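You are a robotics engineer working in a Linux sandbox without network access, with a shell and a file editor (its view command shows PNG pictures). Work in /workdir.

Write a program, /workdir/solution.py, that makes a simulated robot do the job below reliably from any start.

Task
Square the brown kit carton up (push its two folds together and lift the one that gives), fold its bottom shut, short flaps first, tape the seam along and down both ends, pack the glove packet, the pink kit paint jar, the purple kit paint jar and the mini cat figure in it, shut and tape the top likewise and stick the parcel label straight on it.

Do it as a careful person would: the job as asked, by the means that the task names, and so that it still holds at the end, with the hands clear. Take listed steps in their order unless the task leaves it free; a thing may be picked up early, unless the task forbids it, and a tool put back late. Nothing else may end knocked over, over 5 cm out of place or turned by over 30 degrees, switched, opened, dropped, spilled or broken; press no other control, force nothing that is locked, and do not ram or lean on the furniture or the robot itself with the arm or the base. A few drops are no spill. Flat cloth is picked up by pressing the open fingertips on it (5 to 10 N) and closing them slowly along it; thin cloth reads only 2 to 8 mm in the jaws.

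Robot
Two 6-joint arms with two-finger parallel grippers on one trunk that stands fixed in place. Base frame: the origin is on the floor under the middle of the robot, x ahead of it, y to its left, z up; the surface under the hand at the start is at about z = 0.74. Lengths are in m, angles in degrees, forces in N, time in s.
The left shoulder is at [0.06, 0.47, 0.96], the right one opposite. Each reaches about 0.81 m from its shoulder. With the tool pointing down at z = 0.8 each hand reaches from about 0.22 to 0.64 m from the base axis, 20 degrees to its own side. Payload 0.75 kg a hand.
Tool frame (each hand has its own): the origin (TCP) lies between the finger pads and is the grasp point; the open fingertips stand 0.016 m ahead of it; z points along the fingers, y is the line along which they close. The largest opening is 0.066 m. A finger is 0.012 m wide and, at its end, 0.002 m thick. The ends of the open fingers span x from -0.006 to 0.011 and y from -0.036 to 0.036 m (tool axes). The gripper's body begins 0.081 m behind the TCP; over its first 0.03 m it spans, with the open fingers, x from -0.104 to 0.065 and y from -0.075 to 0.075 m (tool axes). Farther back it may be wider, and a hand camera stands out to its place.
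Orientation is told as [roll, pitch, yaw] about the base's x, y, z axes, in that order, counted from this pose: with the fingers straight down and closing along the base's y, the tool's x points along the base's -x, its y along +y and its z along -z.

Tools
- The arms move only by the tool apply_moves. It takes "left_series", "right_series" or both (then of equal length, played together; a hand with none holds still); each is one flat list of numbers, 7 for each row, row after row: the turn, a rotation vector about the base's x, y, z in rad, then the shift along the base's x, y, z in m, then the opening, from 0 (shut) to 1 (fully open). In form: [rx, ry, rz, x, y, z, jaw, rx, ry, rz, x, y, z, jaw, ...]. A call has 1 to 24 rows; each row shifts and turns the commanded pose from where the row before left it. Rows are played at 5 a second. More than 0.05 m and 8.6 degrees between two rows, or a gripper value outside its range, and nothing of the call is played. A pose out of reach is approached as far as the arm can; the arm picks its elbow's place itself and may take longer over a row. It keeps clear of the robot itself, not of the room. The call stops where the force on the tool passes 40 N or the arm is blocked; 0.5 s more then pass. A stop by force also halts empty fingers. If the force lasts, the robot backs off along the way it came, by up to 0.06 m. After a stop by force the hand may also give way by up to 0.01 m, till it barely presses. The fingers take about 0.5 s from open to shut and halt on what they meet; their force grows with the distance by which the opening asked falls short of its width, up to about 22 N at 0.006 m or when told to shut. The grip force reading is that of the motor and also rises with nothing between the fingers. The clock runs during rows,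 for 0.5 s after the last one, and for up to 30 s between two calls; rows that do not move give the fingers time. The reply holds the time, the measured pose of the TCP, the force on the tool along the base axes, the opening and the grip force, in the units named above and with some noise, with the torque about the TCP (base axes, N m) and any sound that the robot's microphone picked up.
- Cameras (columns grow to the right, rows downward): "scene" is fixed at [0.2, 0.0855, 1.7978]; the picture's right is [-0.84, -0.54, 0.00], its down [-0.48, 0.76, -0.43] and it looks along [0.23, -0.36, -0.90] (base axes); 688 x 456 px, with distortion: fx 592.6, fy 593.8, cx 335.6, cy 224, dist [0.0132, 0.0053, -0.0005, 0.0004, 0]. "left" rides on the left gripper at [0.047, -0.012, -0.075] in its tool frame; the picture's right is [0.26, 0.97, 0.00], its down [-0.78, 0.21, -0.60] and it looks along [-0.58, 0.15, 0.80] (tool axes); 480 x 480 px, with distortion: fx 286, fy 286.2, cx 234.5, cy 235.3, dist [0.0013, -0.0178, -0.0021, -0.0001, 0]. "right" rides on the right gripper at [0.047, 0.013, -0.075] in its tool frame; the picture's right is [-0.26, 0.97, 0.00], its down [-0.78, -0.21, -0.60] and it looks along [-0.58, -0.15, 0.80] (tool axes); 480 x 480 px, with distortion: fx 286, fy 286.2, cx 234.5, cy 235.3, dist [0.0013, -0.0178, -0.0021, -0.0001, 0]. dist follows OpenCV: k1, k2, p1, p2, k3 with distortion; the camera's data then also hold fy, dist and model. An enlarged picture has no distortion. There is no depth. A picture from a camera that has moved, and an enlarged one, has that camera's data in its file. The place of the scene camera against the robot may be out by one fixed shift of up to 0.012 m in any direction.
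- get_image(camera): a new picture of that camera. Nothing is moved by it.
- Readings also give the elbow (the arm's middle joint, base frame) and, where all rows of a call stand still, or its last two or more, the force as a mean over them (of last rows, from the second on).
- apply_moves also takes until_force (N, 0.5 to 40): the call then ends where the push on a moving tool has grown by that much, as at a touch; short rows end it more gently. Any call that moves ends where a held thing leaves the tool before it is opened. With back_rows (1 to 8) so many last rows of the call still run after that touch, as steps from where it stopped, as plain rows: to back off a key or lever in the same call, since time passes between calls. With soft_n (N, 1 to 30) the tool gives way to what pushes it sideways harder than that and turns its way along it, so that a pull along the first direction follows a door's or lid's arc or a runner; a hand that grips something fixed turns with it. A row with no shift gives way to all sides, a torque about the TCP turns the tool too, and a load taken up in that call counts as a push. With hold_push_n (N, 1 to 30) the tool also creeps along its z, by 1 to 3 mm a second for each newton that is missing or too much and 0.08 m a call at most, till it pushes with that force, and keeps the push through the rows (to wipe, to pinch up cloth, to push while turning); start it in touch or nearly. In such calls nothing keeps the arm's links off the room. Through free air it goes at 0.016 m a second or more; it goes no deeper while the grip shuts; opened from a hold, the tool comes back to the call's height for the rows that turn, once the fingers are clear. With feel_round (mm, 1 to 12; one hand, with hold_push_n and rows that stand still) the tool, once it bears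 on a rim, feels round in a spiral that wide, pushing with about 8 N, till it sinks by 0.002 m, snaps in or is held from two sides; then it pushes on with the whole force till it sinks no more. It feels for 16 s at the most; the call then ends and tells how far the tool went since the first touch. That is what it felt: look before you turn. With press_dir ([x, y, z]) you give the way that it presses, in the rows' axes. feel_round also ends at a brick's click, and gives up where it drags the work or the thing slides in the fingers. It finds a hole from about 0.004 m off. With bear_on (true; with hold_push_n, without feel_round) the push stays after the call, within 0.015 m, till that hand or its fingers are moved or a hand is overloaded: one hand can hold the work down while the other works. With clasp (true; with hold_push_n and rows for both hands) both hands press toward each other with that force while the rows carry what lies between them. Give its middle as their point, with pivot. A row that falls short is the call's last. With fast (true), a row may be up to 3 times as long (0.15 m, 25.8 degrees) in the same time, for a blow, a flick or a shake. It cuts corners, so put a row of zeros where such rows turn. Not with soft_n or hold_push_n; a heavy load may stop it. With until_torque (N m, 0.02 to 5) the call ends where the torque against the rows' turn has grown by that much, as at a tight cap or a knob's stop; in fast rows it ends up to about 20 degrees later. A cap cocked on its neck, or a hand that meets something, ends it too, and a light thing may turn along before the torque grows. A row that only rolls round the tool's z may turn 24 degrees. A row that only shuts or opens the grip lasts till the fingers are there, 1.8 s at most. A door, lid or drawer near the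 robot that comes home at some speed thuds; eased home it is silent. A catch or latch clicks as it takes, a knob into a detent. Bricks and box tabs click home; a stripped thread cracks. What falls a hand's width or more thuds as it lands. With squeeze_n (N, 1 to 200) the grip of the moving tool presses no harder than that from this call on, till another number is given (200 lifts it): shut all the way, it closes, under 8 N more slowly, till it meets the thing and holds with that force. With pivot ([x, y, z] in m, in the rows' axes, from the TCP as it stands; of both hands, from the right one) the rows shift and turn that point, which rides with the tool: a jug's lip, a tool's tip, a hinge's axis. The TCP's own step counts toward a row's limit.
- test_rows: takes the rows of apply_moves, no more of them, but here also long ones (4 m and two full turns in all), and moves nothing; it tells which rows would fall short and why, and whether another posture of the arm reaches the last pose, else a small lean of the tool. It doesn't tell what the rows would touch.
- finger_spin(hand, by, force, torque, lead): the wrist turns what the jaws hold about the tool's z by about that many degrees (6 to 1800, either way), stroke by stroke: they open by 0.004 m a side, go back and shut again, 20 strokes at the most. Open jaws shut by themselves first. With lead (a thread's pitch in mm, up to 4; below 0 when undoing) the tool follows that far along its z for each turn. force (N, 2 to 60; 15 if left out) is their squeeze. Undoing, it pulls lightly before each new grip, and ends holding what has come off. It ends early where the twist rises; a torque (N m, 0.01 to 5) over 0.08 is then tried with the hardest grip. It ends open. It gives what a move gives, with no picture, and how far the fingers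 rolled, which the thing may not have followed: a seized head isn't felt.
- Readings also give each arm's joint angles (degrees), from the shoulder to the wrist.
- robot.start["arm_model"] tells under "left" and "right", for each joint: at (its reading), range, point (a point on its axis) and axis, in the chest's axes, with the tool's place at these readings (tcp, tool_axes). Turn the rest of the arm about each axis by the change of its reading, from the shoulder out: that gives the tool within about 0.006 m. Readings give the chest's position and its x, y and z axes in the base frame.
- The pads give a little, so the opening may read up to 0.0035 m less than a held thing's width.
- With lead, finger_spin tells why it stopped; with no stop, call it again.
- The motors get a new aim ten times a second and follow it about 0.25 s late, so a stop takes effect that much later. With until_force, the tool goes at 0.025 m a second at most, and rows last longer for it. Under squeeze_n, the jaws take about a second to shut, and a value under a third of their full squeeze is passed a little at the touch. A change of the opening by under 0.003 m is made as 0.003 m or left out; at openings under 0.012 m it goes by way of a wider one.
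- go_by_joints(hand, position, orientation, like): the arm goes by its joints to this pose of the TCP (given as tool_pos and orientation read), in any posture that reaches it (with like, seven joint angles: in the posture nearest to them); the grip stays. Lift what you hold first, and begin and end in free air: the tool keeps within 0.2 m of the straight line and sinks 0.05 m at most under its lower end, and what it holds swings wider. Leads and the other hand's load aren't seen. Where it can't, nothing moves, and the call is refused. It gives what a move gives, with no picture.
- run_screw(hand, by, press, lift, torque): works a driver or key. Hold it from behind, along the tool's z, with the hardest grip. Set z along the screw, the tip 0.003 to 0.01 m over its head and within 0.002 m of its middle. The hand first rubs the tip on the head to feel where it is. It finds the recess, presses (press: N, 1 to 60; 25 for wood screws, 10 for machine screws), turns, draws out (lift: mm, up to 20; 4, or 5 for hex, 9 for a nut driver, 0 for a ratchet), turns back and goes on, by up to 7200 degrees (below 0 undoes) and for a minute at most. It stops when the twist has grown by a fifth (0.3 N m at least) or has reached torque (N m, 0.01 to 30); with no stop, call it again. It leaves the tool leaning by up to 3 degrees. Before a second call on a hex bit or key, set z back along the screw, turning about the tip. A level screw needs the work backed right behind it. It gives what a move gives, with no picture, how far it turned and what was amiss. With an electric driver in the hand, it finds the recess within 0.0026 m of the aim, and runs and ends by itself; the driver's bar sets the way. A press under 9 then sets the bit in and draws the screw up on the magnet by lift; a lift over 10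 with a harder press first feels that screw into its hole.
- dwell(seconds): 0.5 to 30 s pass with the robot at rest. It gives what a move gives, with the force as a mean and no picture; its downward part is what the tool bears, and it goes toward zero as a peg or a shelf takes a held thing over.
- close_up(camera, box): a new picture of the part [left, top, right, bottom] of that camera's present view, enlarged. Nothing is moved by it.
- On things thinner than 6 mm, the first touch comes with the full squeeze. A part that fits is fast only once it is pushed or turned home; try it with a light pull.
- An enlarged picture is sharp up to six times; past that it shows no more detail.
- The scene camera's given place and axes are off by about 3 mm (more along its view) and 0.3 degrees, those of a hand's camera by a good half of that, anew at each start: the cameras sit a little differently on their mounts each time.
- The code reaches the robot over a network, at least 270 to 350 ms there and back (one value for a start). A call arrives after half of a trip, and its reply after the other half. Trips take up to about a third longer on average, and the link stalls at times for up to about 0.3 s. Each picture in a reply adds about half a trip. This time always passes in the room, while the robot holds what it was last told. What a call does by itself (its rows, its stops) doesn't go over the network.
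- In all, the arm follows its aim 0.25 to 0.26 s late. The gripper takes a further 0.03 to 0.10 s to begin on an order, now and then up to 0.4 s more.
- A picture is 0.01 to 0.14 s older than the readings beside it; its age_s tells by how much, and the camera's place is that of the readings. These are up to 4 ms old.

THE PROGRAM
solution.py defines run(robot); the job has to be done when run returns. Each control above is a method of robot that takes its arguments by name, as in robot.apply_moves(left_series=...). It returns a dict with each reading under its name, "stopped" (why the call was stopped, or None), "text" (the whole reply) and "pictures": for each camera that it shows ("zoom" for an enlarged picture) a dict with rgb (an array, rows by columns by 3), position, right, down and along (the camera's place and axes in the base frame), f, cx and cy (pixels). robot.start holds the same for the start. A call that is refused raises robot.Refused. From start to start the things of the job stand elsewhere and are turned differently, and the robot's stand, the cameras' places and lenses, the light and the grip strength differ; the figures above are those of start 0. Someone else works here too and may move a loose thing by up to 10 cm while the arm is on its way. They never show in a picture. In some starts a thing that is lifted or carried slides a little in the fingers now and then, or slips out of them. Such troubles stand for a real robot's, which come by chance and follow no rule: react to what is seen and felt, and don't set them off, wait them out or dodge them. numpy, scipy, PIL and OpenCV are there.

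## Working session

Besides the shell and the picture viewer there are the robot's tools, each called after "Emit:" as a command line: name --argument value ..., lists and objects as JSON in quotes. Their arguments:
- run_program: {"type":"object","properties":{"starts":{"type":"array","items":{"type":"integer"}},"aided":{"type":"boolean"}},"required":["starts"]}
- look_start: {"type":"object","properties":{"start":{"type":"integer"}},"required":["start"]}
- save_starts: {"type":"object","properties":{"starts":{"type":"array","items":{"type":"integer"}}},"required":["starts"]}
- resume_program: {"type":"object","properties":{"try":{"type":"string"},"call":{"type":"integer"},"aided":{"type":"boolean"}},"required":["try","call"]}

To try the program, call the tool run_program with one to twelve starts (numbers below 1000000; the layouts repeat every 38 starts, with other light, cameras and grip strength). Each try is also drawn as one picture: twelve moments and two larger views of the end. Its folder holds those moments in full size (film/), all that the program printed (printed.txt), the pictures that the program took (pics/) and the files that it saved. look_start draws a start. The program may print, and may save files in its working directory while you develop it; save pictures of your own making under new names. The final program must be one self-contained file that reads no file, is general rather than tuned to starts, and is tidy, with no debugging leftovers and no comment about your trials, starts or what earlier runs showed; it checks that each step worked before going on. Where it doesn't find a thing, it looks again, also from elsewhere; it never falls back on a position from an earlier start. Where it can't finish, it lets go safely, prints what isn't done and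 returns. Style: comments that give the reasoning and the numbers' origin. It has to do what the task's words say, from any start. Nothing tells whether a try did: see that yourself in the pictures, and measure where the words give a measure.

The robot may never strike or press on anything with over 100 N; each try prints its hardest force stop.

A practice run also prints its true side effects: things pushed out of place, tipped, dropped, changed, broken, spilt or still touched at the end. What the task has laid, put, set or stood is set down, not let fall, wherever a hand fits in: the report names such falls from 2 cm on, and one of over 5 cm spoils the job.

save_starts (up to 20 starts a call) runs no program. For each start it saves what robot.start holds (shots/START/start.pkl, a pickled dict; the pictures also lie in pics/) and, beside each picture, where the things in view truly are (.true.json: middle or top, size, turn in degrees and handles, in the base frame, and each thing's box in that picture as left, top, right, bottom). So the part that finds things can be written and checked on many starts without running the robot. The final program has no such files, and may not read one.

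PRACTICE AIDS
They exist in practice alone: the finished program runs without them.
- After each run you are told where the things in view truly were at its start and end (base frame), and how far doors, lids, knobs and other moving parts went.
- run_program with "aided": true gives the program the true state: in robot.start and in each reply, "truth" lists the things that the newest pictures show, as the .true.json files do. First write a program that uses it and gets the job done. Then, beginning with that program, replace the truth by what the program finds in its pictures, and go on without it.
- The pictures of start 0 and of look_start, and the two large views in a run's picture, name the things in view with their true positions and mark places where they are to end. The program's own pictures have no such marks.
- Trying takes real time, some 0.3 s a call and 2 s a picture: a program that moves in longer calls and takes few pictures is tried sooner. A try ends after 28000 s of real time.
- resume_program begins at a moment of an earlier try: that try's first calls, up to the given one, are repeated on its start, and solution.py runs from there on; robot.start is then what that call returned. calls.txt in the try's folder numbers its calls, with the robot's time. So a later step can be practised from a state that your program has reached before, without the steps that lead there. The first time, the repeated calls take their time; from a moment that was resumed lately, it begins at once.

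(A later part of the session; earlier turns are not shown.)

```bash
cd /workdir; cat src/k_job.py src/i_tape.py
```

```text
# ---------------------------------------------------------------- the job
# The gun reaches both ends and the seam only with the carton near one place and heading. It is
# turned over where both hands meet its long walls head on, and packed where the left hand
# comes down into it upright.

TAPING = (0.375, -0.16, 131)
CLASP = 0.078  # how far below the shut bottom the hands hold the carton: level with its weight
LABEL_LENGTH, LABEL_SPOT = 0.114, vec(0, -0.028, BOARD)  # beside the seam, as the leaflet shows


class Job(Opener):
    def short_shut(self, *names):
        """The long flaps jam on short ones that rest at 86 degrees or less."""
        return min(self.box.flaps[name] for name in names) > 88

    def begin_bottom(self):
        if isinstance(self.box, Tube):
            self.stand_up(standing(max(0.335, self.front + 0.065), -0.07, UPSIDE_DOWN, 92))
        else:
            self.pinch('right', 'left')
        if self.box.flaps['near'] < 30:
            # Pushed next to the wall that is held, the first flap squares the carton instead of shearing it.
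            self.box.frame = self.box.frame @ pose(-X * sin(self.box.skew) * WIDTH / 2)
            self.box.skew = 0
            self.fold('left', 'near', [0, 15, 30, 45, 60, 75, 90, 100], 0.063, (15, 5), -0.055 * Y)
        self.fold_short('left', 'near', 162, -0.03 * Y)
        self.let_go('right')

    def shut_bottom(self):
        def far():
            self.pinch('left', 'right', leans=(-24, -12, -34))
            self.fold_short('right', 'far', 157)
            self.let_go('left')

        self.insist(self.begin_bottom, lambda: isinstance(self.box, Box) and self.short_shut('near'), 'a short bottom flap does not stay shut')
        self.insist(far, lambda: self.short_shut('far'), 'a short bottom flap does not stay shut')

    def seal(self):
        def step():
            self.place_box(taping, within=0.04)
            self.take_gun()
            if not sealed():
                self.tape()
            self.return_gun()

        taping, self.taped = standing(*TAPING[:2], self.box.frame[2, 3], TAPING[2]), set()
        sealed = lambda: self.seam_holds() and 'near end' in self.taped
        self.insist(lambda: (self.place_box(taping), self.fold_long()), lambda: min(self.box.flaps[name] for name in LONG) > 37,
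                    'the long flaps do not fold', **dict.fromkeys(LONG, range(-70, 80, 4)))
        self.insist(step, lambda: sealed() and self.gun_home is None, 'the tape does not hold', 4, **dict.fromkeys(LONG, range(30, 91, 4)))

    def clasp(self, side, frame, pitch, off):
        """The open tool with its fingertips on a long wall; frame lies between the two hands."""
        out = SIDES[side][0]
        return frame @ fingers(out * (WIDTH / 2 + BOARD + off), -out * cos(pitch) - Z * sin(pitch), X if side == 'left' else -X)

    def flip_stations(self, frame):
        """The frames between the hands as the carton goes over, each with the fingers' pitch. They
        always point down by 12 degrees at the table, to keep the hands off it, and never by more."""
        start = frame @ pose(-CLASP * Z)
        middle = standing(0.4, frame[1, 3], 0.92, 178)
        end = standing(0.39, frame[1, 3], UPRIGHT - HEIGHT + CLASP + 0.008, 178) @ pose(R=rot(Y, 180))
        rolls = [(middle @ pose(R=rot(Y, roll)), 12 * cos(roll)) for roll in range(0, 181, 15)]
        return [(start, 12), (shifted(start, 0.02 * Z), 12)] + rolls + [(end, -12)]

    def flip_room(self, frame):
        stations = self.flip_stations(frame)
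        paths = {side: [self.clasp(side, K, pitch, 0) for K, pitch in stations[::3]] + [self.clasp(side, *stations[-1], 0.03)]
                 for side in HANDS}
        return min(self.rate(side, [path], self.things(), 0.06)[0] for side, path in paths.items())

    def swivel(self):
        def step():
            goal = max((standing(0.38, y, UPSIDE_DOWN, 178) for y in (-0.13, -0.16)), key=self.flip_room)
            self.slide(TOP_SPOTS, goal)

        self.insist(step, lambda: abs(wrap(heading(self.box.frame[:3, 0]) - 178)) < 10 and self.flip_room(self.box.frame) > 0.003,
                    'there is no room to turn the carton over')

    def flip(self):
        stations = self.flip_stations(self.box.frame)
        for side in HANDS:
            self.travel(side, self.clasp(side, *stations[0], 0.02), self.around(), 0.06)
        self.settle(*HANDS)
        self.move({side: self.clasp(side, *stations[0], -0.009) for side in HANDS}, speed=0.04)
        self.move({side: [self.clasp(side, *station, -0.009) for station in stations[1:]] for side in HANDS}, speed=0.08, turn=25)
        self.lower(HANDS, 2.5, 0.02)
        self.move({side: self.clasp(side, shifted(stations[-1][0], -0.006 * Z), -12, 0.03) for side in HANDS}, speed=0.04)
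        self.box = Box(standing(*stations[-1][0][:2, 3], UPRIGHT, 178))
        self.find_box()

    def fill(self):
        self.insist(self.splay, lambda: max(self.box.flaps[name] for name in LONG) < -35, 'the long flaps do not hang outward',
                    **dict.fromkeys(LONG, range(-72, 5, 4)))
        taping = standing(*TAPING[:2], UPRIGHT, TAPING[2])
        self.place_box(taping, standing(max(0.315, self.front + 0.055), -0.035, UPRIGHT, 90))
        self.pack()
        self.place_box(taping)

    def shut_top(self):
        def step():
            self.pinch('left', 'left')
            for name in ('far', 'near'):
                if not self.short_shut(name):
                    self.fold_short('right', name, 152)
            self.let_go('left')

        self.insist(step, lambda: self.short_shut('far', 'near'), 'a short top flap does not stay shut')

    def on_label(self, frame, tilt, sign, aside, hanging):
        """The left tool on the free end of a label that runs along the frame's y. A hanging label
        follows the pads, so the fingers are then turned aside within their plane."""
        T = frame @ fingers(0 * X, Y * cos(tilt) - Z * sin(tilt), sign * Z)
        return turned(T, sign * T[:3, 1] if hanging else Z, aside, frame[:3, 3])

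    def take_label(self):
        """Peels the label off by the end that juts out, and holds it over the carton."""
        def path(*way):
            T = self.on_label(self.places[FEEDER] @ pose((0, 0.016 - LABEL_LENGTH / 2, 0)), *way, False)
            return [shifted(T, -0.045 * T[:3, 2]), T]

        for _ in range(4):
            ways, boxes = [list(product((20, 30), (1, -1), [aside])) for aside in (0, -20, 20, -40, 40, -60)], self.around([FEEDER])
            ways = max(ways, key=lambda some: self.rate('left', [path(*way) for way in some], boxes, 0.025, enough=0.008)[0])
            way = self.best('left', path, ways, boxes, 0.025)
            self.travel('left', path(*way)[0], self.around(), 0.025)
            if self.check_place(None, FEEDER) is None:
                continue
            self.move({'left': path(*way)[0]})
            self.settle('left')
            self.descend('left', path(*way)[1], 0.04)
            self.grip('left', 0, rest=3, squeeze_n=200)
            self.shift('left', 0.06 * (Z - self.places[FEEDER][:3, 1]), speed=0.04)
            self.shift('left', 0.08 * Z)
            self.label_hold = way[1:]
            self.travel('left', self.laying(32, 20, up=0.04), self.around())
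            feeder = self.places[FEEDER][:3, 3]
            if self.match(FEEDER, [self.look_down(feeder, 0.13)], feeder, 0.02)[0] < SURE[FEEDER]:
                return
        raise Trouble('the label does not come off its feeder')

    def laying(self, angle, tilt, radius=0.096, up=0.0, back=0.0):
        """The left tool with the label rising at that angle from where its far end belongs."""
        tip = LABEL_SPOT + vec(radius * cos(angle) + back - LABEL_LENGTH / 2, 0, radius * sin(angle) + 0.003 + up)
        return self.on_label(self.box.frame @ standing(*tip, 90), tilt, *self.label_hold, True)

    def stick_label(self):
        """The label hangs by 35 degrees, so its far end touches first and it is laid down about that.
        The right hand holds it while the left one draws its finger from the glue, and presses it on."""
        def dab(lean, aside, turn, x, rise):
            return self.box.frame @ fingers(LABEL_SPOT + vec(x, 0, rise), -(Z + Y * tan(lean) - X * tan(aside)), rot(Z, turn) @ X)

        self.settle('left')
        self.move({'left': [self.laying(*step) for step in ((32, 20, 0.094), (20, 22, 0.095), (10, 24), (1, 26))]}, speed=0.035)
        way = self.best('right', lambda *way: [dab(*way, -0.02, 0.04), dab(*way, -0.02, 0.015)],
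                        product((10, 25, 35), (0, 15, 30), range(0, 360, 45)), self.around(LONG))
        self.travel('right', dab(*way, -0.02, 0.03), self.around(), 0)
        self.settle('right')
        self.move({'right': dab(*way, -0.02, -0.008)}, speed=0.04)
        self.grip('left', 0.012, rest=2)
        self.move({'left': [self.laying(1, 26, up=0.007, back=back) for back in (0.012, 0.03)]}, speed=0.02)
        self.move({'left': self.laying(1, 26, up=0.03, back=0.09)})
        presses = [(x, rise) for x in (0.015, 0.045, -0.045) for rise in (0.015, -0.008, 0.015)]
        self.move({'right': [dab(*way, *spot) for spot in [(-0.02, 0.015)] + presses + [(-0.045, 0.05)]]}, speed=0.04)
        self.find_box()
# ---------------------------------------------------------------- taping
# The gun's frame lies in the middle of its roll: x points to its head, and z is up as it lies
# on the table. Its measures are from close-ups. The fingers lean by 45 degrees, so that a
# longer part of their pads bears on the handle and the gun doesn't droop. The hand's camera is
# toward the roll: that way the wrist can turn the gun from one end of the carton to the other.

ROLLER, ROLLER_RADIUS, HANDLE = vec(0.105, -0.06, 0), 0.012, 0.022
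GUN_HOLD = tool((-0.083, -0.0245, -0.01), X - Z, -Y)
RING = np.array([[cos(a), sin(a), 0] for a in range(0, 360, 12)])
GUN_POINTS = np.vstack([ring + z * Z for z in (-0.029, 0, 0.029) for ring in (0.054 * RING, ROLLER + 0.012 * RING[::3])]
                       + [np.linspace((-0.06, y, z), (-0.187, y, z), 10) for y in (-0.035, -0.012) for z in (-0.015, 0.015)]
                       + [np.linspace((0.04, -0.01, z), (0.094, -0.033, z), 5) for z in (-0.029, 0.029)])
# The faces that the tape runs over: where the roller's axle is at their upper edge or middle,
# the way along it, and the outward normal.
END, TOP = LENGTH / 2 + BOARD + ROLLER_RADIUS, BOARD + ROLLER_RADIUS
FAR_END, SEAM, NEAR_END = (-END * X, Z, -X), (TOP * Z, X, Z), (END * X, Z, X)
# The loose tape between the roll and the roller, 48 mm wide, and the table on either side of it.
LOOSE_TAPE = [('orange', weight, np.vstack([np.linspace((0.07, -0.003, z), (0.11, -0.048, z), 15) for z in np.r_[zs, -zs]]))
              for weight, zs in ((1, np.arange(0.001, 0.024, 0.002)), (-1, np.arange(0.025, 0.04, 0.002)))]
UPRIGHT_GUN = 80  # at this slope the fingers are right over the roller


class Taper(Packer):
    gun_home = None  # where the gun has to go back to, while it is away from there

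    def take_gun(self):
        if GUN not in self.places:  # it has slipped out of the fingers
            self.places[GUN] = self.gun_lost
            self.find_again(GUN)
        for _ in range(4):
            self.travel('right', shifted(self.places[GUN] @ GUN_HOLD, 0.07 * Z), self.around([GUN]), 0.05)
            self.settle('right')
            if self.check_place('right', GUN) is None:
                continue
            T = self.places[GUN] @ GUN_HOLD
            self.move({'right': shifted(T, 0.05 * Z)})
            self.settle('right')
            if self.descend('right', T):
                self.grip('right', 0.028, rest=1)
                self.grip('right', 0, rest=3, squeeze_n=200)
                if self.shift('right', 0.08 * Z) and abs(self.right.width - HANDLE) < 0.004:
                    place, self.hold = self.places.pop(GUN), turned(GUN_HOLD, Y, -3)
                    self.gun_home = place if self.gun_home is None else self.gun_home
                    self.right.load = at(inv(GUN_HOLD), GUN_POINTS)
                    return
                self.move({'right': T}, speed=0.05)
            self.grip('right', 0.05, rest=2)
            self.move({'right': shifted(T, 0.08 * Z)})
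        raise Trouble('the tape gun cannot be picked up')

    def sight_gun(self):
        """The gun droops in the jaws by 1 to 6 degrees as it is lifted, and each degree takes its
        roller 3 mm aside. Held at the far end, it mostly shows that to the scene camera."""
        view = self.look_down(at(self.right.tcp @ inv(self.hold), ROLLER), 0.12)
        holds = [turned(GUN_HOLD, Y, droop) for droop in np.arange(-20, 10, 0.25)]
        scores = [likeness([view], LOOSE_TAPE, self.right.tcp @ inv(hold))[0] for hold in holds]
        if max(scores) > 0.35:
            self.hold = holds[np.argmax(scores)]
            self.right.load = at(inv(self.hold), GUN_POINTS)
        return max(scores)

    def check_gun(self):
        if self.right.width < 0.015:
            self.right.load = np.zeros((0, 3))
            place = self.right.tcp @ inv(self.hold)
            self.gun_lost = standing(*place[:2, 3], self.gun_home[2, 3], heading(place[:3, 0]))
            raise Trouble('the tape gun has slipped out of the fingers')

    def return_gun(self):
        T = self.gun_home @ self.hold
        self.travel('right', shifted(T, 0.07 * Z), self.around())
        self.check_gun()
        self.settle('right')
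        self.move({'right': shifted(T, -0.002 * Z)}, speed=0.04)
        self.grip('right', 0.05, rest=2)
        self.right.load = np.zeros((0, 3))
        self.places[GUN], self.gun_home = self.gun_home, None
        self.shift('right', 0.07 * Z)

    def withdraw(self):
        if len(self.right.load) and self.gun_home is not None:
            self.move({'right': shifted(self.right.tcp, 0.06 * Z)}, speed=0.06)
            self.let_go('left')
            self.go_home('left')
            self.return_gun()
        super().withdraw()

    def hold_seam(self):
        """Presses both long flaps shut near their near end, with one finger on each."""
        box, axes = self.box, self.box.frame[:3, :3]

        def tips(angle):
            return box.on_flap('left', angle, 0.058, -0.06), box.on_flap('right', angle, 0.058, 0.06)

        def place(lean, sign, angle, rise=0.0):
            return fingers(np.mean(tips(angle), 0) + rise * Z, -axes @ (Z + X * tan(lean)), sign * axes @ Y)

        way = self.best('left', lambda *way: [place(*way, 50, 0.03), place(*way, 90)],
                        product((30, 40, 46), (1, -1)), self.around(SIDES), 0.05)
        self.travel('left', place(*way, 50, 0.03), self.around(), 0.064)
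        self.settle('left')
        for angle, rise in ((53, 0), (65, 0), (78, 0), (90, 0), (90, -0.015)):
            self.move({'left': place(*way, angle, rise)}, speed=0.05, jaws={'left': norm(np.subtract(*tips(angle))) - 0.002})
        box.flaps.update(left=90, right=90)

    def gun_on(self, face, along, slope, off=0.0):
        """The tool's pose with the roller that far along a face and off it; slope is the angle by
        which the handle rises from the direction of the near end."""
        origin, way, out = face
        handle = X * cos(slope) + Z * sin(slope)
        R = np.column_stack([-handle, np.cross(handle, Y), Y])
        return self.box.frame @ pose(origin + way * along + out * off - R @ ROLLER, R) @ self.hold

    def roll(self, face, along, slope, off):
        """Goes there, makes up for the lag along the face and gives the sounds that were heard."""
        T = self.gun_on(face, along, slope, off)
        self.move({'right': shifted(T, self.extra)}, speed=0.06)
        self.check_gun()
        self.short = at(T @ inv(self.hold), ROLLER) - at(self.right.tcp @ inv(self.hold), ROLLER)
        out = self.box.frame[:3, :3] @ face[2]
        self.extra = self.extra + 0.6 * (self.short - out * (out @ self.short) * (off < 0.01))
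        self.extra *= min(1, 0.015 / max(norm(self.extra), 1e-9))
        sounds, self.heard = self.heard, []
        return sounds

    def slope_for(self, face, slopes):
        """The flatter the gun points at a wall, the less the push turns it in the jaws."""
        def room(slope):
            path = [self.gun_on(face, along, slope) for along in (0.02, -0.055)]
            return self.rate('right', [path], self.things(), self.right.width, [self.homes['left']], 0.015)[0]

        return max(slopes, key=room)

    def tape_up(self, face, slope):
        """Tapes up an end, which takes three rips, and round its edge. The gun yields downward
        under the push, by about as much as it is pressed, so the stroke may have to go on high."""
        for press in (0.018, 0.023, 0.028):
            rips = 0
            self.roll(face, -0.052, slope, 0.015)
            for along in np.arange(-0.052, press + 0.01, 0.007):
                for sound in self.roll(face, along, slope, -press):
                    rips = rips + 1 if sound == 'rip' else 0
                if rips >= 3:
                    self.roll(face, along + 0.02, slope, -press)
                    self.roll(face, along + 0.048, slope, -0.008)
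                    return
            self.roll(face, 0.045, slope, 0.02)
        raise Trouble('the tape does not stick to the end of the carton')

    def tape_seam(self, start, end):
        """Rolls along with the hand held 10 mm off its aim, which is 5 to 15 N. Where the tape snaps
        or stays silent, it goes back and presses harder; such a patch has a snap of its own."""
        for patch, bearing in enumerate((0.01, 0.012, 0.014)):
            good, press = start, bearing - 0.002
            for along in np.r_[start, np.linspace(start, end, int((end - start) / 0.009) + 2)]:
                sounds = self.roll(SEAM, along, UPRIGHT_GUN, -press)
                press = np.clip(press + 0.7 * (bearing + self.short[2]), bearing - 0.005, bearing + 0.006)
                if along > good + 0.04 or 'snap' in sounds and not (patch and along < start + 0.01):
                    break
                good = along if sounds else good
            else:
                return
            start = max(good - 0.035, -0.108)
            self.shift('right', 0.028 * Z)
            self.roll(SEAM, start, UPRIGHT_GUN, 0.012)
        raise Trouble('the tape does not stick to the seam')

    def tape_down(self, slope):
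        """Takes the strip on down the near end, and tells whether it stuck. The push grows only till
        the tape is heard, which has to be before the gun has yielded by 2 cm."""
        sounds = self.roll(NEAR_END, -0.005, slope, 0.012)
        for press in (0, 0.006, 0.012, 0.018, 0.024):
            sounds += self.roll(NEAR_END, -0.005, slope, -press)
            if sounds:
                break
        for along in np.arange(-0.012, -0.062, -0.007):
            # A roller that has caught on the edge stays behind.
            if sounds in (['rip'], ['rip'] * 2) and self.short[2] > -0.01:
                sounds += self.roll(NEAR_END, along, slope, -max(press, 0.012) - 0.004)
        self.shift('right', 0.035 * self.box.frame[:3, 0], speed=0.06)
        return sounds == ['rip'] * 3

    def tape(self):
        """Lays one strip up the far end, along the seam and down the near end; if only the last
        failed before, it begins on the seam. Its way is checked by ear: it rips once for each 2 cm
        that stick, and snaps where it starts anew after a gap."""
        first, last = self.slope_for(FAR_END, (142, 135, 128, 121)), self.slope_for(NEAR_END, (25, 31, 37))
        self.extra = np.zeros(3)
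        self.travel('right', self.gun_on(FAR_END, -0.052, first, 0.025), self.around())
        self.check_gun()
        self.settle('right')
        self.sight_gun()
        self.heard = []
        if self.seam_holds():
            self.travel('right', self.gun_on(SEAM, 0.04, UPRIGHT_GUN, 0.025), self.around())
            self.tape_seam(0.04, 0.115)
        else:
            self.hold_seam()
            self.tape_up(FAR_END, first)
            self.roll(SEAM, -0.1, 110, 0.025)
            self.roll(SEAM, -0.099, UPRIGHT_GUN, 0.012)
            self.tape_seam(-0.099, 0)
            # The tape and the roller now hold the flaps, and the left hand can give up the seam.
            self.back_off('left', by=0.05)
            self.go_home('left')
            self.tape_seam(0, 0.115)
            self.taped.add('seam')
        self.roll(SEAM, 0.115, UPRIGHT_GUN, 0.012)
        self.roll(NEAR_END, 0.03, last, 0.012)
        # Held down in line with the gun's push, the carton doesn't swing away from it.
        self.pin([vec(x, 0, BOARD) for x in (0, 0.025)], (20, 35, 45), range(0, 360, 45), SIDES,
                 [self.gun_on(NEAR_END, along, last, -0.015) for along in (0.05, -0.05)], 0.03)
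        if self.tape_down(last):
            self.taped.add('near end')
        # The blade cuts the tape once the roller is 9 cm from the last place where it sticks.
        away = lambda up, aside, more: [shifted(self.gun_on(NEAR_END, up, last + more, 0.025), aside * self.box.frame[:3, 1])]
        cuts = [(up, aside, more) for up, aside in ((0.11, 0), (0.08, 0.07), (0.04, 0.1)) for more in (0, 15, 30)]
        self.move({'right': away(*self.best('right', away, cuts, self.things(), self.right.width))}, speed=0.08)
        self.back_off('left', by=0.06)

    def seam_holds(self):
        return 'seam' in self.taped and min(self.box.flaps[name] for name in LONG) > 80
```

```bash
cd /workdir; cat src/b_motion.py; grep -n "" runs/107_start6/moves.txt | sed -n '/:18[3-9] /,/:221 /p' | cut -d: -f2- | sed 's/seal>insist>//; s/, /,/g' | cut -c1-150 | head -40
```

```text
# ---------------------------------------------------------------- moving
# A soft joint rests short of its command by its friction and sags under the arm's weight.
# Both are added to the command beforehand. The figures, in degrees, are fits of commanded
# against read joint angles; the sag's are per metre of lever of the elbow, wrist and TCP.

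FRICTION = vec(0.2, 1.03, 0.48, 0.32, 0.26, 0.27)
SAG = np.array([[0, 0, 0], [1.66, 0.88, 1.53], [0, 1.55, -0.48], [0, 0, 3.25], [0, 0, 0.9], [0, 0, 0]])
OPENING = 0.066
HOME = {'left': tool((0.28, 0.27, 1.03), -Z, rot(Z, -30) @ Y), 'right': tool((0.28, -0.42, 1.03), -Z, Y)}


class Arm:
    def __init__(self, side, reading):
        self.side = side
        self.zero = np.zeros(6)  # true minus read joint angles
        self.base = np.eye(4)  # takes the shoulder from its nominal place to its true one
        self.bias = np.zeros(6)  # tracking error that friction and sag don't explain
        self.way = np.zeros(6)  # the way each joint last moved, -1 to 1
        self.jaw = 1.0
        self.load = np.zeros((0, 3))  # points on what the hand holds, in the tool's frame
        self.read(reading)
        self.restart()

    def read(self, reading):
        get = lambda name: np.array(reading[self.side + '_' + name], float)
        R = Rotation.from_euler('xyz', get('orientation'), degrees=True).as_matrix() @ DOWN
        self.read_pose = pose(get('tool_pos'), R)
        self.q = np.delete(get('joint angles'), 2)
        self.force = get('wrist_force')
        self.width = float(get('grip_width'))

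    def restart(self):
        """After a stop the robot's own aim lies where the tool is."""
        self.sent, self.aim = self.read_pose, self.q

    def true_pose(self, q):
        return self.base @ fk(self.side, q + self.zero)

    @property
    def tcp(self):
        return self.true_pose(self.q)

    @property
    def goal(self):
        return self.true_pose(self.aim)

    @property
    def lag(self):
        """How far the tool is held off its goal."""
        return self.tcp[:3, 3] - self.goal[:3, 3]

    @property
    def stiffness(self):
        """In N/m, for a push from below; the shoulder gives most, at about 150 N m/rad."""
        return 150 / norm((self.goal[:3, 3] - SHOULDER[self.side])[:2]) ** 2

    def joints_for(self, T, give=1e-6):
        q = ik(self.side, inv(self.base) @ T, give)
        return None if q is None else q - self.zero

    def sag(self, q):
        T, elbow, wrist, axes = links(self.side, q)
        pivots = np.array([SHOULDER[self.side]] * 2 + [elbow] + [wrist] * 3)
        levers = [-np.cross(axes, p - pivots)[:, 2] for p in (elbow, wrist, T[:3, 3])]
        return (SAG * np.transpose(levers)).sum(1)

    def command(self, q):
        """The pose to ask for so that the joints go on from their last aim to q."""
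        self.way = np.clip(self.way + (q - self.aim) / 0.15, -1, 1)
        self.aim = q
        return fk(self.side, q + FRICTION * self.way - self.sag(q) - self.bias)


class Body:
    def __init__(self, robot):
        self.robot = robot
        self.heard = []
        self.arms = {side: Arm(side, robot.start) for side in HANDS}
        self.left, self.right = self.arms['left'], self.arms['right']

    def call(self, name, **arguments):
        reply = getattr(self.robot, name)(**arguments)
        self.heard += re.findall('rip|snap|thud', ' '.join(re.findall('heard:.*', reply['text'])))
        if 'left_tool_pos' in reply:
            for arm in self.arms.values():
                arm.read(reply)
        return reply

    def play(self, tracks, jaws=None, rest=0, **options):
        """Plays lists of joint angles, one row each, and tells whether they ran to their end."""
        for side, jaw in (jaws or {}).items():
            self.arms[side].jaw = float(np.clip(jaw / OPENING, 0, 1))
        arms = [self.arms[side] for side in HANDS if side in tracks or side in (jaws or {})]
        count = max([len(track) for track in tracks.values()] + [1])
        rows = []
        for i in range(count):
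            poses = [arm.command(tracks[arm.side][i]) if arm.side in tracks else arm.sent for arm in arms]
            steps = [np.r_[turn_between(arm.sent, T), T[:3, 3] - arm.sent[:3, 3]] for arm, T in zip(arms, poses)]
            parts = int(max(max(norm(s[:3]) / 0.148, norm(s[3:]) / 0.049) for s in steps)) + 1
            rows += [[s / parts for s in steps]] * parts
            for arm, T in zip(arms, poses):
                arm.sent = T
        rows += [[np.zeros(6)] * len(arms)] * rest
        for first in range(0, len(rows), 24):
            series = {arm.side + '_series': [float(a) for row in rows[first:first + 24] for a in (*row[k], arm.jaw)]
                      for k, arm in enumerate(arms)}
            reply = self.call('apply_moves', **series, **options)
            if reply['stopped'] or 'out of reach' in reply['text']:
                for arm in arms:
                    arm.restart()
                    if not reply['stopped']:  # the rows ended early, but the aim still bears the arm
                        arm.sent = arm.command(arm.q)
                return False
        return True

    def move(self, paths, speed=0.15, turn=35, **options):
        """Moves the tools in step along straight lines through the poses of their paths."""
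        paths = {side: [path] if isinstance(path, np.ndarray) else path for side, path in paths.items()}
        last = {side: self.arms[side].goal for side in paths}
        tracks = {side: [self.arms[side].aim] for side in paths}
        for poses in zip(*paths.values()):
            ends = dict(zip(paths, poses))
            seconds = max(max(norm(T[:3, 3] - last[side][:3, 3]) / speed,
                              np.degrees(norm(turn_between(last[side], T))) / turn) for side, T in ends.items())
            count = max(1, int(np.ceil(5 * seconds - 0.01)))
            for side, T in ends.items():
                for i in range(count):
                    q = self.arms[side].joints_for(between(last[side], T, (i + 1) / count), 0.01)
                    if q is None or np.abs(q - tracks[side][-1]).max() > 60:
                        raise Trouble(f'the {side} hand cannot reach {np.round(T[:3, 3], 2)}')
                    tracks[side].append(q)
            last = ends
        return self.play({side: track[1:] for side, track in tracks.items()}, **options)

    def swing(self, side, stations, **options):
        """Moves by straight lines in joint space."""
        track = [self.arms[side].aim]
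        self.arms[side].bias = np.zeros(6)  # it holds for one posture only
        for q in stations:
            way = [fk(side, p) for p in np.linspace(track[-1], q, 9)]
            length = max(norm(B[:3, 3] - A[:3, 3]) / 0.042 for A, B in zip(way, way[1:]))
            turn = max(norm(turn_between(A, B)) / 0.135 for A, B in zip(way, way[1:]))
            count = int(max(8 * length, 8 * turn, np.abs(q - track[-1]).max() / 10)) + 1
            track += list(np.linspace(track[-1], q, count + 1)[1:])
        return self.play({side: track[1:]}, **options)

    def room(self, side, boxes, width=None, beside=None):
        arm = self.arms[side]
        return Room(arm, self.arms[OTHER[side]], boxes, arm.width if width is None else width, beside)

    def travel(self, side, T, boxes, width=None):
        """Takes a hand through free air to T, round these boxes, and sets its opening on the way."""
        arm = self.arms[side]
        goal = arm.joints_for(T, 0.005)
        if goal is None:
            raise Trouble(f'the {side} hand cannot reach {np.round(T[:3, 3], 2)}')
        stations = self.room(side, boxes, max(arm.width, width or 0)).route(arm.aim, goal)
        return self.swing(side, stations, jaws=None if width is None else {side: width})

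    def rate(self, side, paths, boxes, width=0.0, beside=None, enough=0.03):
        """The room and reach left by the best of these paths, each a list of poses, and its index.
        The arm must also be able to aim 35 mm below the last pose, as it does to press."""
        arm, room = self.arms[side], self.room(side, boxes, width, beside)
        ranked = []
        for index, path in enumerate(paths):
            track = [arm.joints_for(T) for T in path + [shifted(path[-1], -0.035 * Z)]]
            if all(q is not None for q in track) and np.abs(np.diff(track, axis=0)).max() < 90:
                del track[-1]
                reach = min(slack(side, q + arm.zero) for q in track)
                # Among paths with equal room, those that are easily reached come first.
                bonus = 0.1 * min(reach, 0.06) - 2e-5 * np.abs(track[0] - arm.aim).sum()
                ranked.append((min(reach, enough), bonus, index, track))
        best, choice = -1, (-1, None)
        for score, bonus, index, track in sorted(ranked, key=lambda r: -r[0] - r[1]):
            for q in track[::-1]:
                if score + bonus > best:
                    score = min(score, room.clearance(q))
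            if score + bonus > best:
                best, choice = score + bonus, (score, index)
        return choice

    def best(self, side, make, options, boxes, width=0.0, beside=None, steps=()):
        """The option for which make gives the path with the most room. Where that is under 15 mm,
        the option's numbers are then varied by these steps for as long as it helps."""
        room, way = -1, None
        for _ in range(8):
            options = list(options)
            more, index = self.rate(side, [make(*option) for option in options], boxes, width, beside)
            if more < room + 0.0003:
                break
            room, way = more, options[index]
            options = [np.add(way, change) for change in product(*[{-step, 0, step} for step in steps]) if steps and room < 0.015]
        if room < 0:
            raise Trouble(f'the {side} hand has no room')
        return way

    def jump(self, side, q):
        """Goes by the robot's own planner, if that agrees; it also makes the aim known exactly."""
        arm = self.arms[side]
        before = arm.aim
        T = arm.command(q)
        angles = Rotation.from_matrix(T[:3, :3] @ DOWN).as_euler('xyz', degrees=True)
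        try:
            self.call('go_by_joints', hand=side, position=T[:3, 3].tolist(), orientation=angles.tolist(),
                      like=np.insert(q, 2, 0).tolist())
        except self.robot.Refused:
            arm.aim = before
            return False
        arm.sent = T
        return True

    def settle(self, *sides, within=0.002, tries=3):
        """Takes out what is left of the tracking error. The tools have to be free of contact."""
        for _ in range(tries):
            arms = [self.arms[side] for side in sides]
            arms = [arm for arm in arms if norm(arm.lag) > within or norm(turn_between(arm.tcp, arm.goal)) > 0.02]
            if not arms:
                return
            for arm in arms:
                error = arm.q - arm.aim
                off = np.abs(error) > 0.12
                arm.bias = np.clip(arm.bias + off * error * np.where(error * arm.way < 0, 1, 0.7), -4, 4)
                arm.way = np.where(off, -np.sign(error), arm.way)
            self.play({arm.side: [arm.aim] for arm in arms})

    def trace(self, paths, most=None, speed=0.05):
        """Follows paths under a light load: each step adds what the tool fell short by in the
        one before, up to about 10 N, so that the force stays small where something is in the way."""
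        extra = {side: np.zeros(3) for side in paths}
        for poses in zip(*paths.values()):
            if not self.move({side: shifted(T, extra[side]) for side, T in zip(paths, poses)}, speed=speed):
                return False
            for side, T in zip(paths, poses):
                extra[side] = extra[side] + 0.8 * (T[:3, 3] - self.arms[side].tcp[:3, 3])
                extra[side] *= min(1, (most or np.clip(10 / self.arms[side].stiffness, 0.012, 0.025)) / max(norm(extra[side]), 1e-9))
        return True

    def grip(self, side, width, **options):
        return self.play({}, jaws={side: width}, **options)

    def shift(self, side, by, **options):
        return self.move({side: shifted(self.arms[side].goal, by)}, **options)

    def back_off(self, *sides, by=0.04):
        """Goes up and back, which needs less reach than straight up."""
        goals = {side: self.arms[side].goal for side in sides}
        self.move({side: shifted(T, by * unit(Z - T[:3, 2])) for side, T in goals.items()}, speed=0.1)

    def lower(self, sides, force=3.5, most=0.045):
        """Goes down in small steps until each hand bears with about that force. Gives the least
        height that was reached; after a stop the robot may have backed off from there."""
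        arms = [self.arms[side] for side in sides]
        wanted = {arm: arm.lag[2] + max(force / arm.stiffness, 0.002) for arm in arms}
        floor, least = {arm: arm.goal[2, 3] - most for arm in arms}, arms[0].tcp[2, 3]
        while arms:
            steps = {arm: np.clip(wanted[arm] - arm.lag[2] + 0.0005, 0.002, 0.012) for arm in arms}
            free = self.move({arm.side: shifted(arm.goal, -steps[arm] * Z) for arm in arms}, speed=0.04)
            least = min(least, arms[0].tcp[2, 3])
            arms = [arm for arm in arms if free and arm.lag[2] < wanted[arm] and arm.goal[2, 3] > floor[arm]]
        return least


185 fold_long>pinch L[1,1,-7]w39.6 R[-4,0,-1]w39.6 [384,-156,917] h126.8 sk2.6 n98 f99 l1 r-1
191 fold_long>bend>trace L[4,3,0]w0.0 R[-4,1,-2]w2.5 [389,-161,920] h121.6 tilt2 sk2.6 n98 f99 l3 r-4
192 fold_long>bend>trace L[13,8,1]w0.0 R[-5,1,-2]w2.9 [388,-162,920] h121.8 tilt3 sk2.6 n98 f99 l8 r-2
193 fold_long>bend>trace L[22,14,7]w0.0 R[-6,0,-2]w2.9 [386,-163,921] h121.6 tilt4 sk2.6 n98 f99 l15 r0
194 fold_long>bend>trace L[13,7,16]w0.0 R[-6,0,-3]w2.9 [384,-161,921] h123.3 tilt3 sk2.6 n98 f99 l43 r-0
195 fold_long>bend>trace L[10,3,19]w0.0 R[-6,0,-3]w2.9 [386,-160,918] h123.3 sk2.5 n98 f99 l57 r-3
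196 fold_long>bend>trace L[6,1,19]w0.0 R[-5,0,-3]w2.9 [386,-159,918] h123.1 sk2.2 n98 f99 l70 r-4
197 fold_long>bend>trace L[5,-1,18]w0.0 R[-5,0,-3]w2.9 [387,-159,918] h123.1 sk2.4 n98 f99 l81 r-4
198 fold_long>bend>trace L[4,-1,18]w0.0 R[-5,0,-3]w2.9 [387,-159,917] h122.9 sk2.1 n98 f99 l91 r-5
199 fold_long>bend>trace L[4,-1,18]w0.0 R[-5,0,-3]w2.9 [387,-159,917] h122.8 sk2.0 n98 f99 l91 r-5
200 fold_long>lower L[4,-3,27]w0.0 R[-5,0,-3]w2.9 [387,-159,917] h122.8 sk2.1 n98 f99 l91 r-5
202 fold_long>let_go>back_off L[4,-3,27]w0.0 R[-3,-1,0]w39.6 [387,-159,917] h122.7 sk2.1 n98 f99 l91 r-1
206 fold_long>bend>trace L[5,-2,27]w0.0 R[-1,2,-1]w0.0 [387,-159,917] h122.8 sk2.1 n98 f99 l91 r1
207 fold_long>bend>trace L[8,-1,27]w0.0 R[-3,1,-1]w0.0 [390,-157,917] h122.8 sk2.1 n98 f99 l91 r6
208 fold_long>bend>trace L[12,1,27]w0.0 R[-3,1,1]w0.0 [397,-153,916] h122.8 sk2.1 n98 f99 l91 r12
209 fold_long>bend>trace L[9,0,21]w0.0 R[-1,0,0]w0.0 [415,-142,917] h123.1 sk2.5 n98 f99 l91 r4
210 fold_long>bend>trace L[10,1,18]w0.0 R[-2,2,0]w0.0 [422,-136,917] h123.0 sk2.6 n98 f99 l90 r4
211 fold_long>bend>trace L[6,0,14]w0.0 R[-2,4,0]w0.0 [430,-130,917] h123.0 sk2.6 n98 f99 l88 r2
212 fold_long>bend>trace L[6,0,14]w0.0 R[-2,3,1]w0.0 [433,-128,917] h122.8 sk2.6 n98 f99 l86 r2
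213 fold_long>bend>trace L[6,0,12]w0.0 R[0,2,1]w0.0 [436,-126,917] h123.0 sk2.6 n98 f99 l85 r2
214 fold_long>bend>trace L[6,0,12]w0.0 R[1,1,0]w0.0 [436,-126,917] h122.9 sk2.6 n98 f99 l86 r2
216 fold_long>unbend L[1,1,1]w0.0 R[0,1,1]w0.0 [434,-125,917] h122.5 sk2.1 n98 f99 l53 r1
217 fold_long>unbend>back_off L[1,1,0]w0.0 R[-2,1,0]w0.0 [434,-125,917] h122.5 sk2.1 n98 f99 l53 r1
222 place_box>pinch L[-1,6,-1]w0.0 R[0,2,2]w40.0 [434,-125,917] h122.5 sk2.1 n98 f99 l53 r1
224 place_box>drag L[-2,6,-1]w0.0 R[1,-1,2]w2.5 [387,-166,923] h124.3 tilt4 sk2.6 n98 f99 l53 r-0
226 place_box>let_go>back_off L[-2,6,-1]w0.0 R[1,-1,-1]w39.6 [390,-163,917] h124.8 sk2.6 n98 f99 l53 r-1
231 place_box>pinch L[-2,7,0]w0.0 R[2,-2,1]w39.6 [390,-163,917] h124.8 sk2.6 n98 f99 l53 r-1
233 place_box>drag L[-2,7,0]w0.0 R[1,-1,-1]w2.5 [384,-163,923] h124.5 tilt4 sk2.6 n98 f99 l53 r-2
235 place_box>let_go>back_off L[-2,7,0]w0.0 R[0,-3,-2]w39.6 [389,-160,917] h124.3 sk2.6 n98 f99 l53 r-1
241 place_box>pinch L[-2,7,1]w0.0 R[0,-1,-2]w39.6 [389,-160,917] h124.3 sk2.6 n98 f99 l53 r-1
243 place_box>drag L[-2,7,1]w0.0 R[1,-2,-2]w2.5 [384,-166,922] h124.5 tilt3 sk2.6 n98 f99 l53 r-3
245 place_box>let_go>back_off L[-2,7,1]w0.0 R[0,-2,-3]w39.6 [389,-163,917] h124.8 sk2.6 n98 f99 l53 r-1
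251 place_box>pinch L[-2,7,2]w0.0 R[0,-1,-1]w39.6 [389,-163,917] h124.8 sk2.6 n98 f99 l53 r-1
253 place_box>drag L[-2,7,2]w0.0 R[-1,-1,-2]w2.5 [383,-164,923] h125.0 tilt5 sk2.6 n98 f99 l53 r-2
255 place_box>let_go>back_off L[-2,7,2]w0.0 R[-1,1,-1]w39.6 [389,-159,917] h125.5 sk2.6 n98 f99 l53 r-1
260 place_box>pinch L[-2,7,2]w0.0 R[0,0,1]w39.6 [389,-159,917] h125.5 sk2.6 n98 f99 l53 r-1
262 place_box>drag L[-2,7,2]w0.0 R[0,-1,-1]w2.5 [384,-165,922] h124.6 tilt3 sk2.6 n98 f99 l53 r-3
264 place_box>let_go>back_off L[-2,7,2]w0.0 R[-1,0,2]w39.6 [388,-162,917] h125.0 sk2.6 n98 f99 l53 r-1
268 place_box>pinch L[-2,7,2]w0.0 R[1,1,1]w39.6 [388,-162,917] h125.0 sk2.6 n98 f99 l53 r-1
270 place_box>drag L[-2,7,2]w0.0 R[2,-1,0]w2.5 [386,-164,924] h124.9 tilt5 sk2.6 n98 f99 l53 r-1
```

```bash
cd /workdir; awk '$1>=283 && $1<=321' runs/107_start14/moves.txt | sed 's/seal>insist>//; s/, /,/g; s/fold_long>//' | cut -c1-130 | sed -n '1,3p;9,30p'; echo; awk '$1>=385 && $1<=419' runs/107_start12/rolls.txt | sed 's/, /,/g' | cut -c1-100; cat src/f_sight.py
```

```text
285 pinch L[-1,2,-5]w40.6 R[-1,-2,0]w40.3 [381,-162,917] h125.2 sk0.8 n94 f99 l-1 r-1
289 bend>trace L[4,7,-5]w0.0 R[-2,-2,-1]w2.4 [387,-171,920] h118.8 tilt3 sk2.6 n94 f99 l3 r-4
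290 bend>trace L[10,9,0]w0.0 R[-2,-2,-1]w2.4 [384,-169,923] h120.9 tilt5 sk2.6 n94 f99 l8 r-2
296 bend>trace L[5,2,11]w0.0 R[-3,-2,-2]w2.6 [383,-166,918] h121.6 sk1.5 n94 f99 l90 r-5
297 bend>trace L[5,1,11]w0.0 R[-3,-2,-2]w2.6 [383,-166,917] h121.6 sk1.5 n94 f99 l91 r-6
298 lower L[6,1,19]w0.0 R[-3,-2,-2]w2.4 [383,-166,916] h121.3 sk1.5 n94 f99 l91 r-6
299 lower L[5,1,19]w0.0 R[-3,-2,-2]w2.4 [383,-167,916] h121.2 sk1.5 n94 f99 l91 r-6
300 lower L[6,1,22]w0.0 R[-3,-2,-2]w2.4 [383,-167,916] h121.2 sk1.7 n94 f99 l91 r-6
302 let_go>back_off L[6,0,22]w0.0 R[-1,-1,1]w39.6 [383,-167,916] h121.1 sk1.8 n94 f99 l91 r-1
304 bend>trace L[6,0,22]w0.0 R[-2,-1,-3]w0.0 [383,-167,916] h121.2 sk1.8 n94 f99 l91 r1
305 bend>trace L[9,2,22]w0.0 R[-4,-2,-4]w0.0 [386,-165,917] h121.2 sk1.8 n94 f99 l91 r8
306 bend>trace L[13,5,22]w0.0 R[-4,-1,-3]w0.0 [390,-163,917] h121.2 sk1.8 n94 f99 l91 r18
307 bend>trace L[13,5,22]w0.0 R[-4,1,0]w0.0 [391,-163,917] h121.2 sk1.8 n94 f99 l91 r31
308 bend>trace L[13,4,21]w0.0 R[-3,3,3]w0.0 [391,-163,917] h121.2 sk1.8 n94 f99 l91 r45
309 bend>trace L[10,3,21]w0.0 R[-4,4,5]w0.0 [388,-164,917] h121.3 sk1.8 n94 f99 l91 r59
310 bend>trace L[9,2,21]w0.0 R[-4,4,4]w0.0 [387,-165,917] h121.2 sk1.8 n94 f99 l91 r76
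311 bend>trace L[9,2,21]w0.0 R[-2,3,3]w0.0 [387,-165,917] h121.2 sk1.8 n94 f99 l91 r90
312 bend>trace L[9,2,21]w0.0 R[-1,2,2]w0.0 [387,-165,917] h121.2 sk1.8 n94 f99 l91 r90
314 unbend L[-2,1,-6]w0.0 R[0,-1,0]w0.0 [412,-144,934] h119.9 tilt22 sk0.0 n94 f99 l70 r53
315 unbend>back_off L[-1,1,-7]w0.0 R[2,0,0]w0.0 [425,-125,925] h119.9 tilt46 sk0.1 n94 f99 l49 r53

385 S 106 -8 ['rip'] [102,6,-2] in hand [-1,1,0] [5,1,-2] box [2,0,0]
386 S 115 -8  [111,6,-3] in hand [-1,2,0] [6,1,-2] box [3,0,1]
387 S 115 12  [117,11,6] in hand [0,2,0] [5,0,-4] box [1,0,0]
388 N 30 12  [29,3,11] in hand [0,2,0] [3,-1,-5] box [1,0,0]
394 N -5 12  [-14,4,13] in hand [-1,2,0] [3,-2,-4] box [0,1,0]
395 N -5 0  [-11,3,3] in hand [0,2,0] [4,-2,-5] box [0,1,0]
396 N -5 -6  [-13,5,6] in hand [0,2,-2] [2,-8,-4] box [0,1,0]
397 N -5 -12  [-12,6,5] in hand [0,2,-2] [1,-8,-4] box [0,1,0]
398 N -5 -18 ['rip'] [-17,9,3] in hand [2,-1,-5] [-2,-18,1] box [-1,1,0]
399 N -12 -22  [-29,10,2] in hand [2,-1,-7] [-3,-23,2] box [-1,1,0]
400 N -19 -22  [-33,9,1] in hand [2,-1,-7] [-3,-22,2] box [-1,1,0]
401 N -26 -22  [-40,9,2] in hand [2,0,-7] [-2,-23,1] box [-1,1,0]
402 N -33 -22  [-47,12,2] in hand [2,-1,-7] [-2,-22,4] box [-1,1,0]
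403 N -40 -22  [-54,12,2] in hand [2,-1,-7] [-2,-22,4] box [-1,1,0]
404 N -47 -22  [-60,10,0] in hand [2,-1,-6] [-2,-21,3] box [-1,1,0]
405 N -54 -22  [-68,9,1] in hand [1,0,-7] [-3,-21,2] box [-1,1,0]
406 N -61 -22  [-74,10,0] in hand [2,-1,-6] [-2,-21,3] box [-1,1,0]
# ---------------------------------------------------------------- seeing the carton
# The carton's model is fitted to the scene camera's picture: coarsely by the brown area that
# it covers, and finely by the steps in colour along those of its edges that are in sight.

CORNERS = np.array(list(product((-0.5, 0.5), repeat=3)))
# Points along the twelve edges of a box, in shares of its size.
RIMS = np.array([[np.roll((share, *ends), axis) for share in np.linspace(-0.5, 0.5, 13)]
                 for axis in range(3) for ends in product((-0.5, 0.5), repeat=2)])


def varied(box, p):
    """The carton slid by p[:3], and with p[3:] added to its angles."""
    if isinstance(box, Tube):  # the upper wall, which shows best, stays where it is
        angle = float(np.clip(box.angle + p[3], 2, 135))
        return Tube(slid(box.frame, p) @ pose(X * WIDTH * (cos(box.angle) - cos(angle))), angle)
    other = Box(slid(box.frame, p), box.skew + p[3])
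    other.flaps = {name: float(min(box.flaps[name] + more, 110 if name in ('near', 'far') else 90)) for name, more in zip(SIDES, p[4:])}
    return other


class Sight:
    """A picture made ready for that. plain marks where nothing but the carton can be brown."""

    def __init__(self, view, plain):
        self.view = view
        brown = tint(view, 'brown')
        # Glare on the tape, the print and what is packed leave holes in the brown; deep shade tells nothing.
        whole = ndimage.binary_fill_holes(ndimage.binary_closing(brown * plain > 0.4, iterations=4))
        cover = (brown - 0.5) * view.free
        cover *= np.where(cover > 0, 0.25 + 0.75 * plain, (1 - 0.8 * whole) * np.clip((view.light + 1.4) / 0.7, 0, 1))
        self.cover = cv2.resize(cover, None, fx=0.25, fy=0.25, interpolation=cv2.INTER_AREA)
        self.whole = self.cover[self.cover > 0.2].sum() + 100
        slopes = np.gradient(cv2.GaussianBlur(view.colours * vec(1, 1.5, 1.5), (0, 0), 0.7), axis=(0, 1))
        step = np.square(slopes).sum((0, -1)) * np.exp(np.minimum(view.light, 0))  # the dark is grainier
        self.steps = np.float32((step / (step + 0.04 ** 2) - 0.25) * cv2.erode(view.free, np.ones((7, 7))))

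    def area(self, parts):
        mask = np.zeros(self.cover.shape, np.uint8)
        for T, size in parts:
            hull = cv2.convexHull(np.round(4 * self.view.pixels(at(T, CORNERS * size)) - 6).astype(np.int32))
            cv2.fillConvexPoly(mask, hull, 1, shift=4)
        return (self.cover * mask).sum() / self.whole

    def lines(self, parts):
        """The pieces of the boards' edges that no board hides, as pairs of pixels."""
        points = np.vstack([at(T, RIMS[np.repeat(size, 4) > 0.01] * size) for T, size in parts])
        seen = np.ones(points.shape[:2], bool)
        for T, size in parts:
            start, way = (points - T[:3, 3]) @ T[:3, :3], (self.view.T[:3, 3] - points) @ T[:3, :3] + 1e-9
            half = (np.asarray(size) / 2 - 0.0003) * np.sign(way)
            seen &= np.maximum(((-half - start) / way).max(-1), 0) > ((half - start) / way).min(-1)
        change = np.diff(np.pad(seen, ((0, 0), (1, 1))).astype(int))
        pixels = self.view.pixels(points)
        return np.stack([pixels[change[:, :-1] > 0], pixels[change[:, 1:] < 0]], 1)

    def edges(self, parts):
        # The lines are drawn, so that edges that fall together count only once.
        mask = cv2.polylines(np.zeros(self.steps.shape, np.uint8), list(np.round(16 * self.lines(parts)).astype(np.int32)), False, 255, 2, cv2.LINE_AA, 4)
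        return cv2.multiply(self.steps, mask, dtype=cv2.CV_32F).sum() / 255 / self.view.scale / 3

    def score(self, box):
        parts = box.parts()
        return 2 * self.area(parts) + self.edges(parts)

    def believes(self, box):
        """True fits show at least 0.6 for the edges, or 1 when the carton stands."""
        return self.area(box.parts()) > 0.2 and self.edges(box.parts()) > (0.45 if isinstance(box, Tube) else 0.7)

    def fit(self, guesses, swings):
        """The best carton near any of these guesses; swings gives the angles to try for some flaps.
        A short flap that is folded hardly shows against the inside, and is left as it is."""
        free = [1] * 4 + [name in swings or abs(angle) < 15 or name in LONG and angle < 85 for name, angle in getattr(guesses[0], 'flaps', {}).items()]
        steps, spread = vec(0.003, 0.003, 1.5, 2, 4, 4, 4, 4)[:len(free)][np.flatnonzero(free)], np.eye(len(free))[np.flatnonzero(free)]
        best = lambda boxes: max(boxes, key=self.score)
        slide = lambda box, p: varied(box, np.r_[p, np.zeros(len(free) - 3)])
        guesses = guesses + [slide(box, climb(lambda p: self.area(slide(box, p).parts()), (0.024, 0.024, 8), 4)) for box in guesses]
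        guesses = [best(slide(box, (x, y, 0)) for x, y in product(np.arange(-0.018, 0.019, 0.006), repeat=2)) for box in guesses]
        box = best([slide(box, climb(lambda p: self.score(slide(box, p)), (0.004, 0.004, 3), 2)) for box in guesses])
        for scale in (1, 0.4):
            if isinstance(box, Tube):
                box = best(varied(box, (0, 0, 0, more)) for more in range(-30, 31, 2))
            for name, angles in swings.items():
                box = best(varied(box, [0] * 4 + [(other == name) * (angle - box.flaps[name]) for other in SIDES]) for angle in angles)
            box = varied(box, climb(lambda p: self.score(varied(box, p @ spread)), steps * scale, 3) @ spread)
        return box


class Watcher(Eyes):
    def sight(self, view):
        plain = copy(view)
        x, y, _ = view.on_level(np.dstack(np.meshgrid(*map(np.arange, view.free.shape[::-1]))), TABLE).transpose(2, 0, 1)
        plain.free = np.float32((x > self.front + 0.008) & (y < self.left_edge))
        for T, size in self.things():
            plain.hide(at(T, CORNERS * size), 3)
        return Sight(view, plain.free)

    def find_box(self, **swings):
        """Finds the carton near its supposed place; it looks wider if that fails, and again if it
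        has moved far. swings gives the angles at which the flaps that were just folded may stand."""
        self.go_home(*HANDS)
        wider, tube = 0, isinstance(self.box, Tube)
        for _ in range(4):
            middle = at(self.box.frame, (0.15, 0, 0.03) if tube else 0 * X)
            view = self.look_down(middle, (0.27 if tube else 0.22) + 0.1 * wider)
            sight, guesses = self.sight(view), [self.box]
            if tube:
                yaws = heading(self.box.frame[:3, 0]) + np.arange(-75, 76, 5)
                flat = search([view], FLAT, TABLE, yaws, np.linalg.norm(grid(TABLE) - self.box.frame[:3, 3], axis=-1) < 0.35)
                guesses = [Tube(self.box.frame, 88), Tube(self.box.frame), Tube(flat)]
            if wider:
                guesses += [varied(guesses[0], (0, 0, turn, 0, 0, 0, 0, 0)) for turn in (-50, -25, 25, 50)]
            box = sight.fit(guesses, swings)
            if not sight.believes(box):
                wider += 1
                continue
            old, self.box = self.box, box
            if not wider and norm((box.frame - old.frame)[:3, 3]) < 0.06:
                return
            wider = 0
        raise Trouble('the carton is not to be seen as it should stand')
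```

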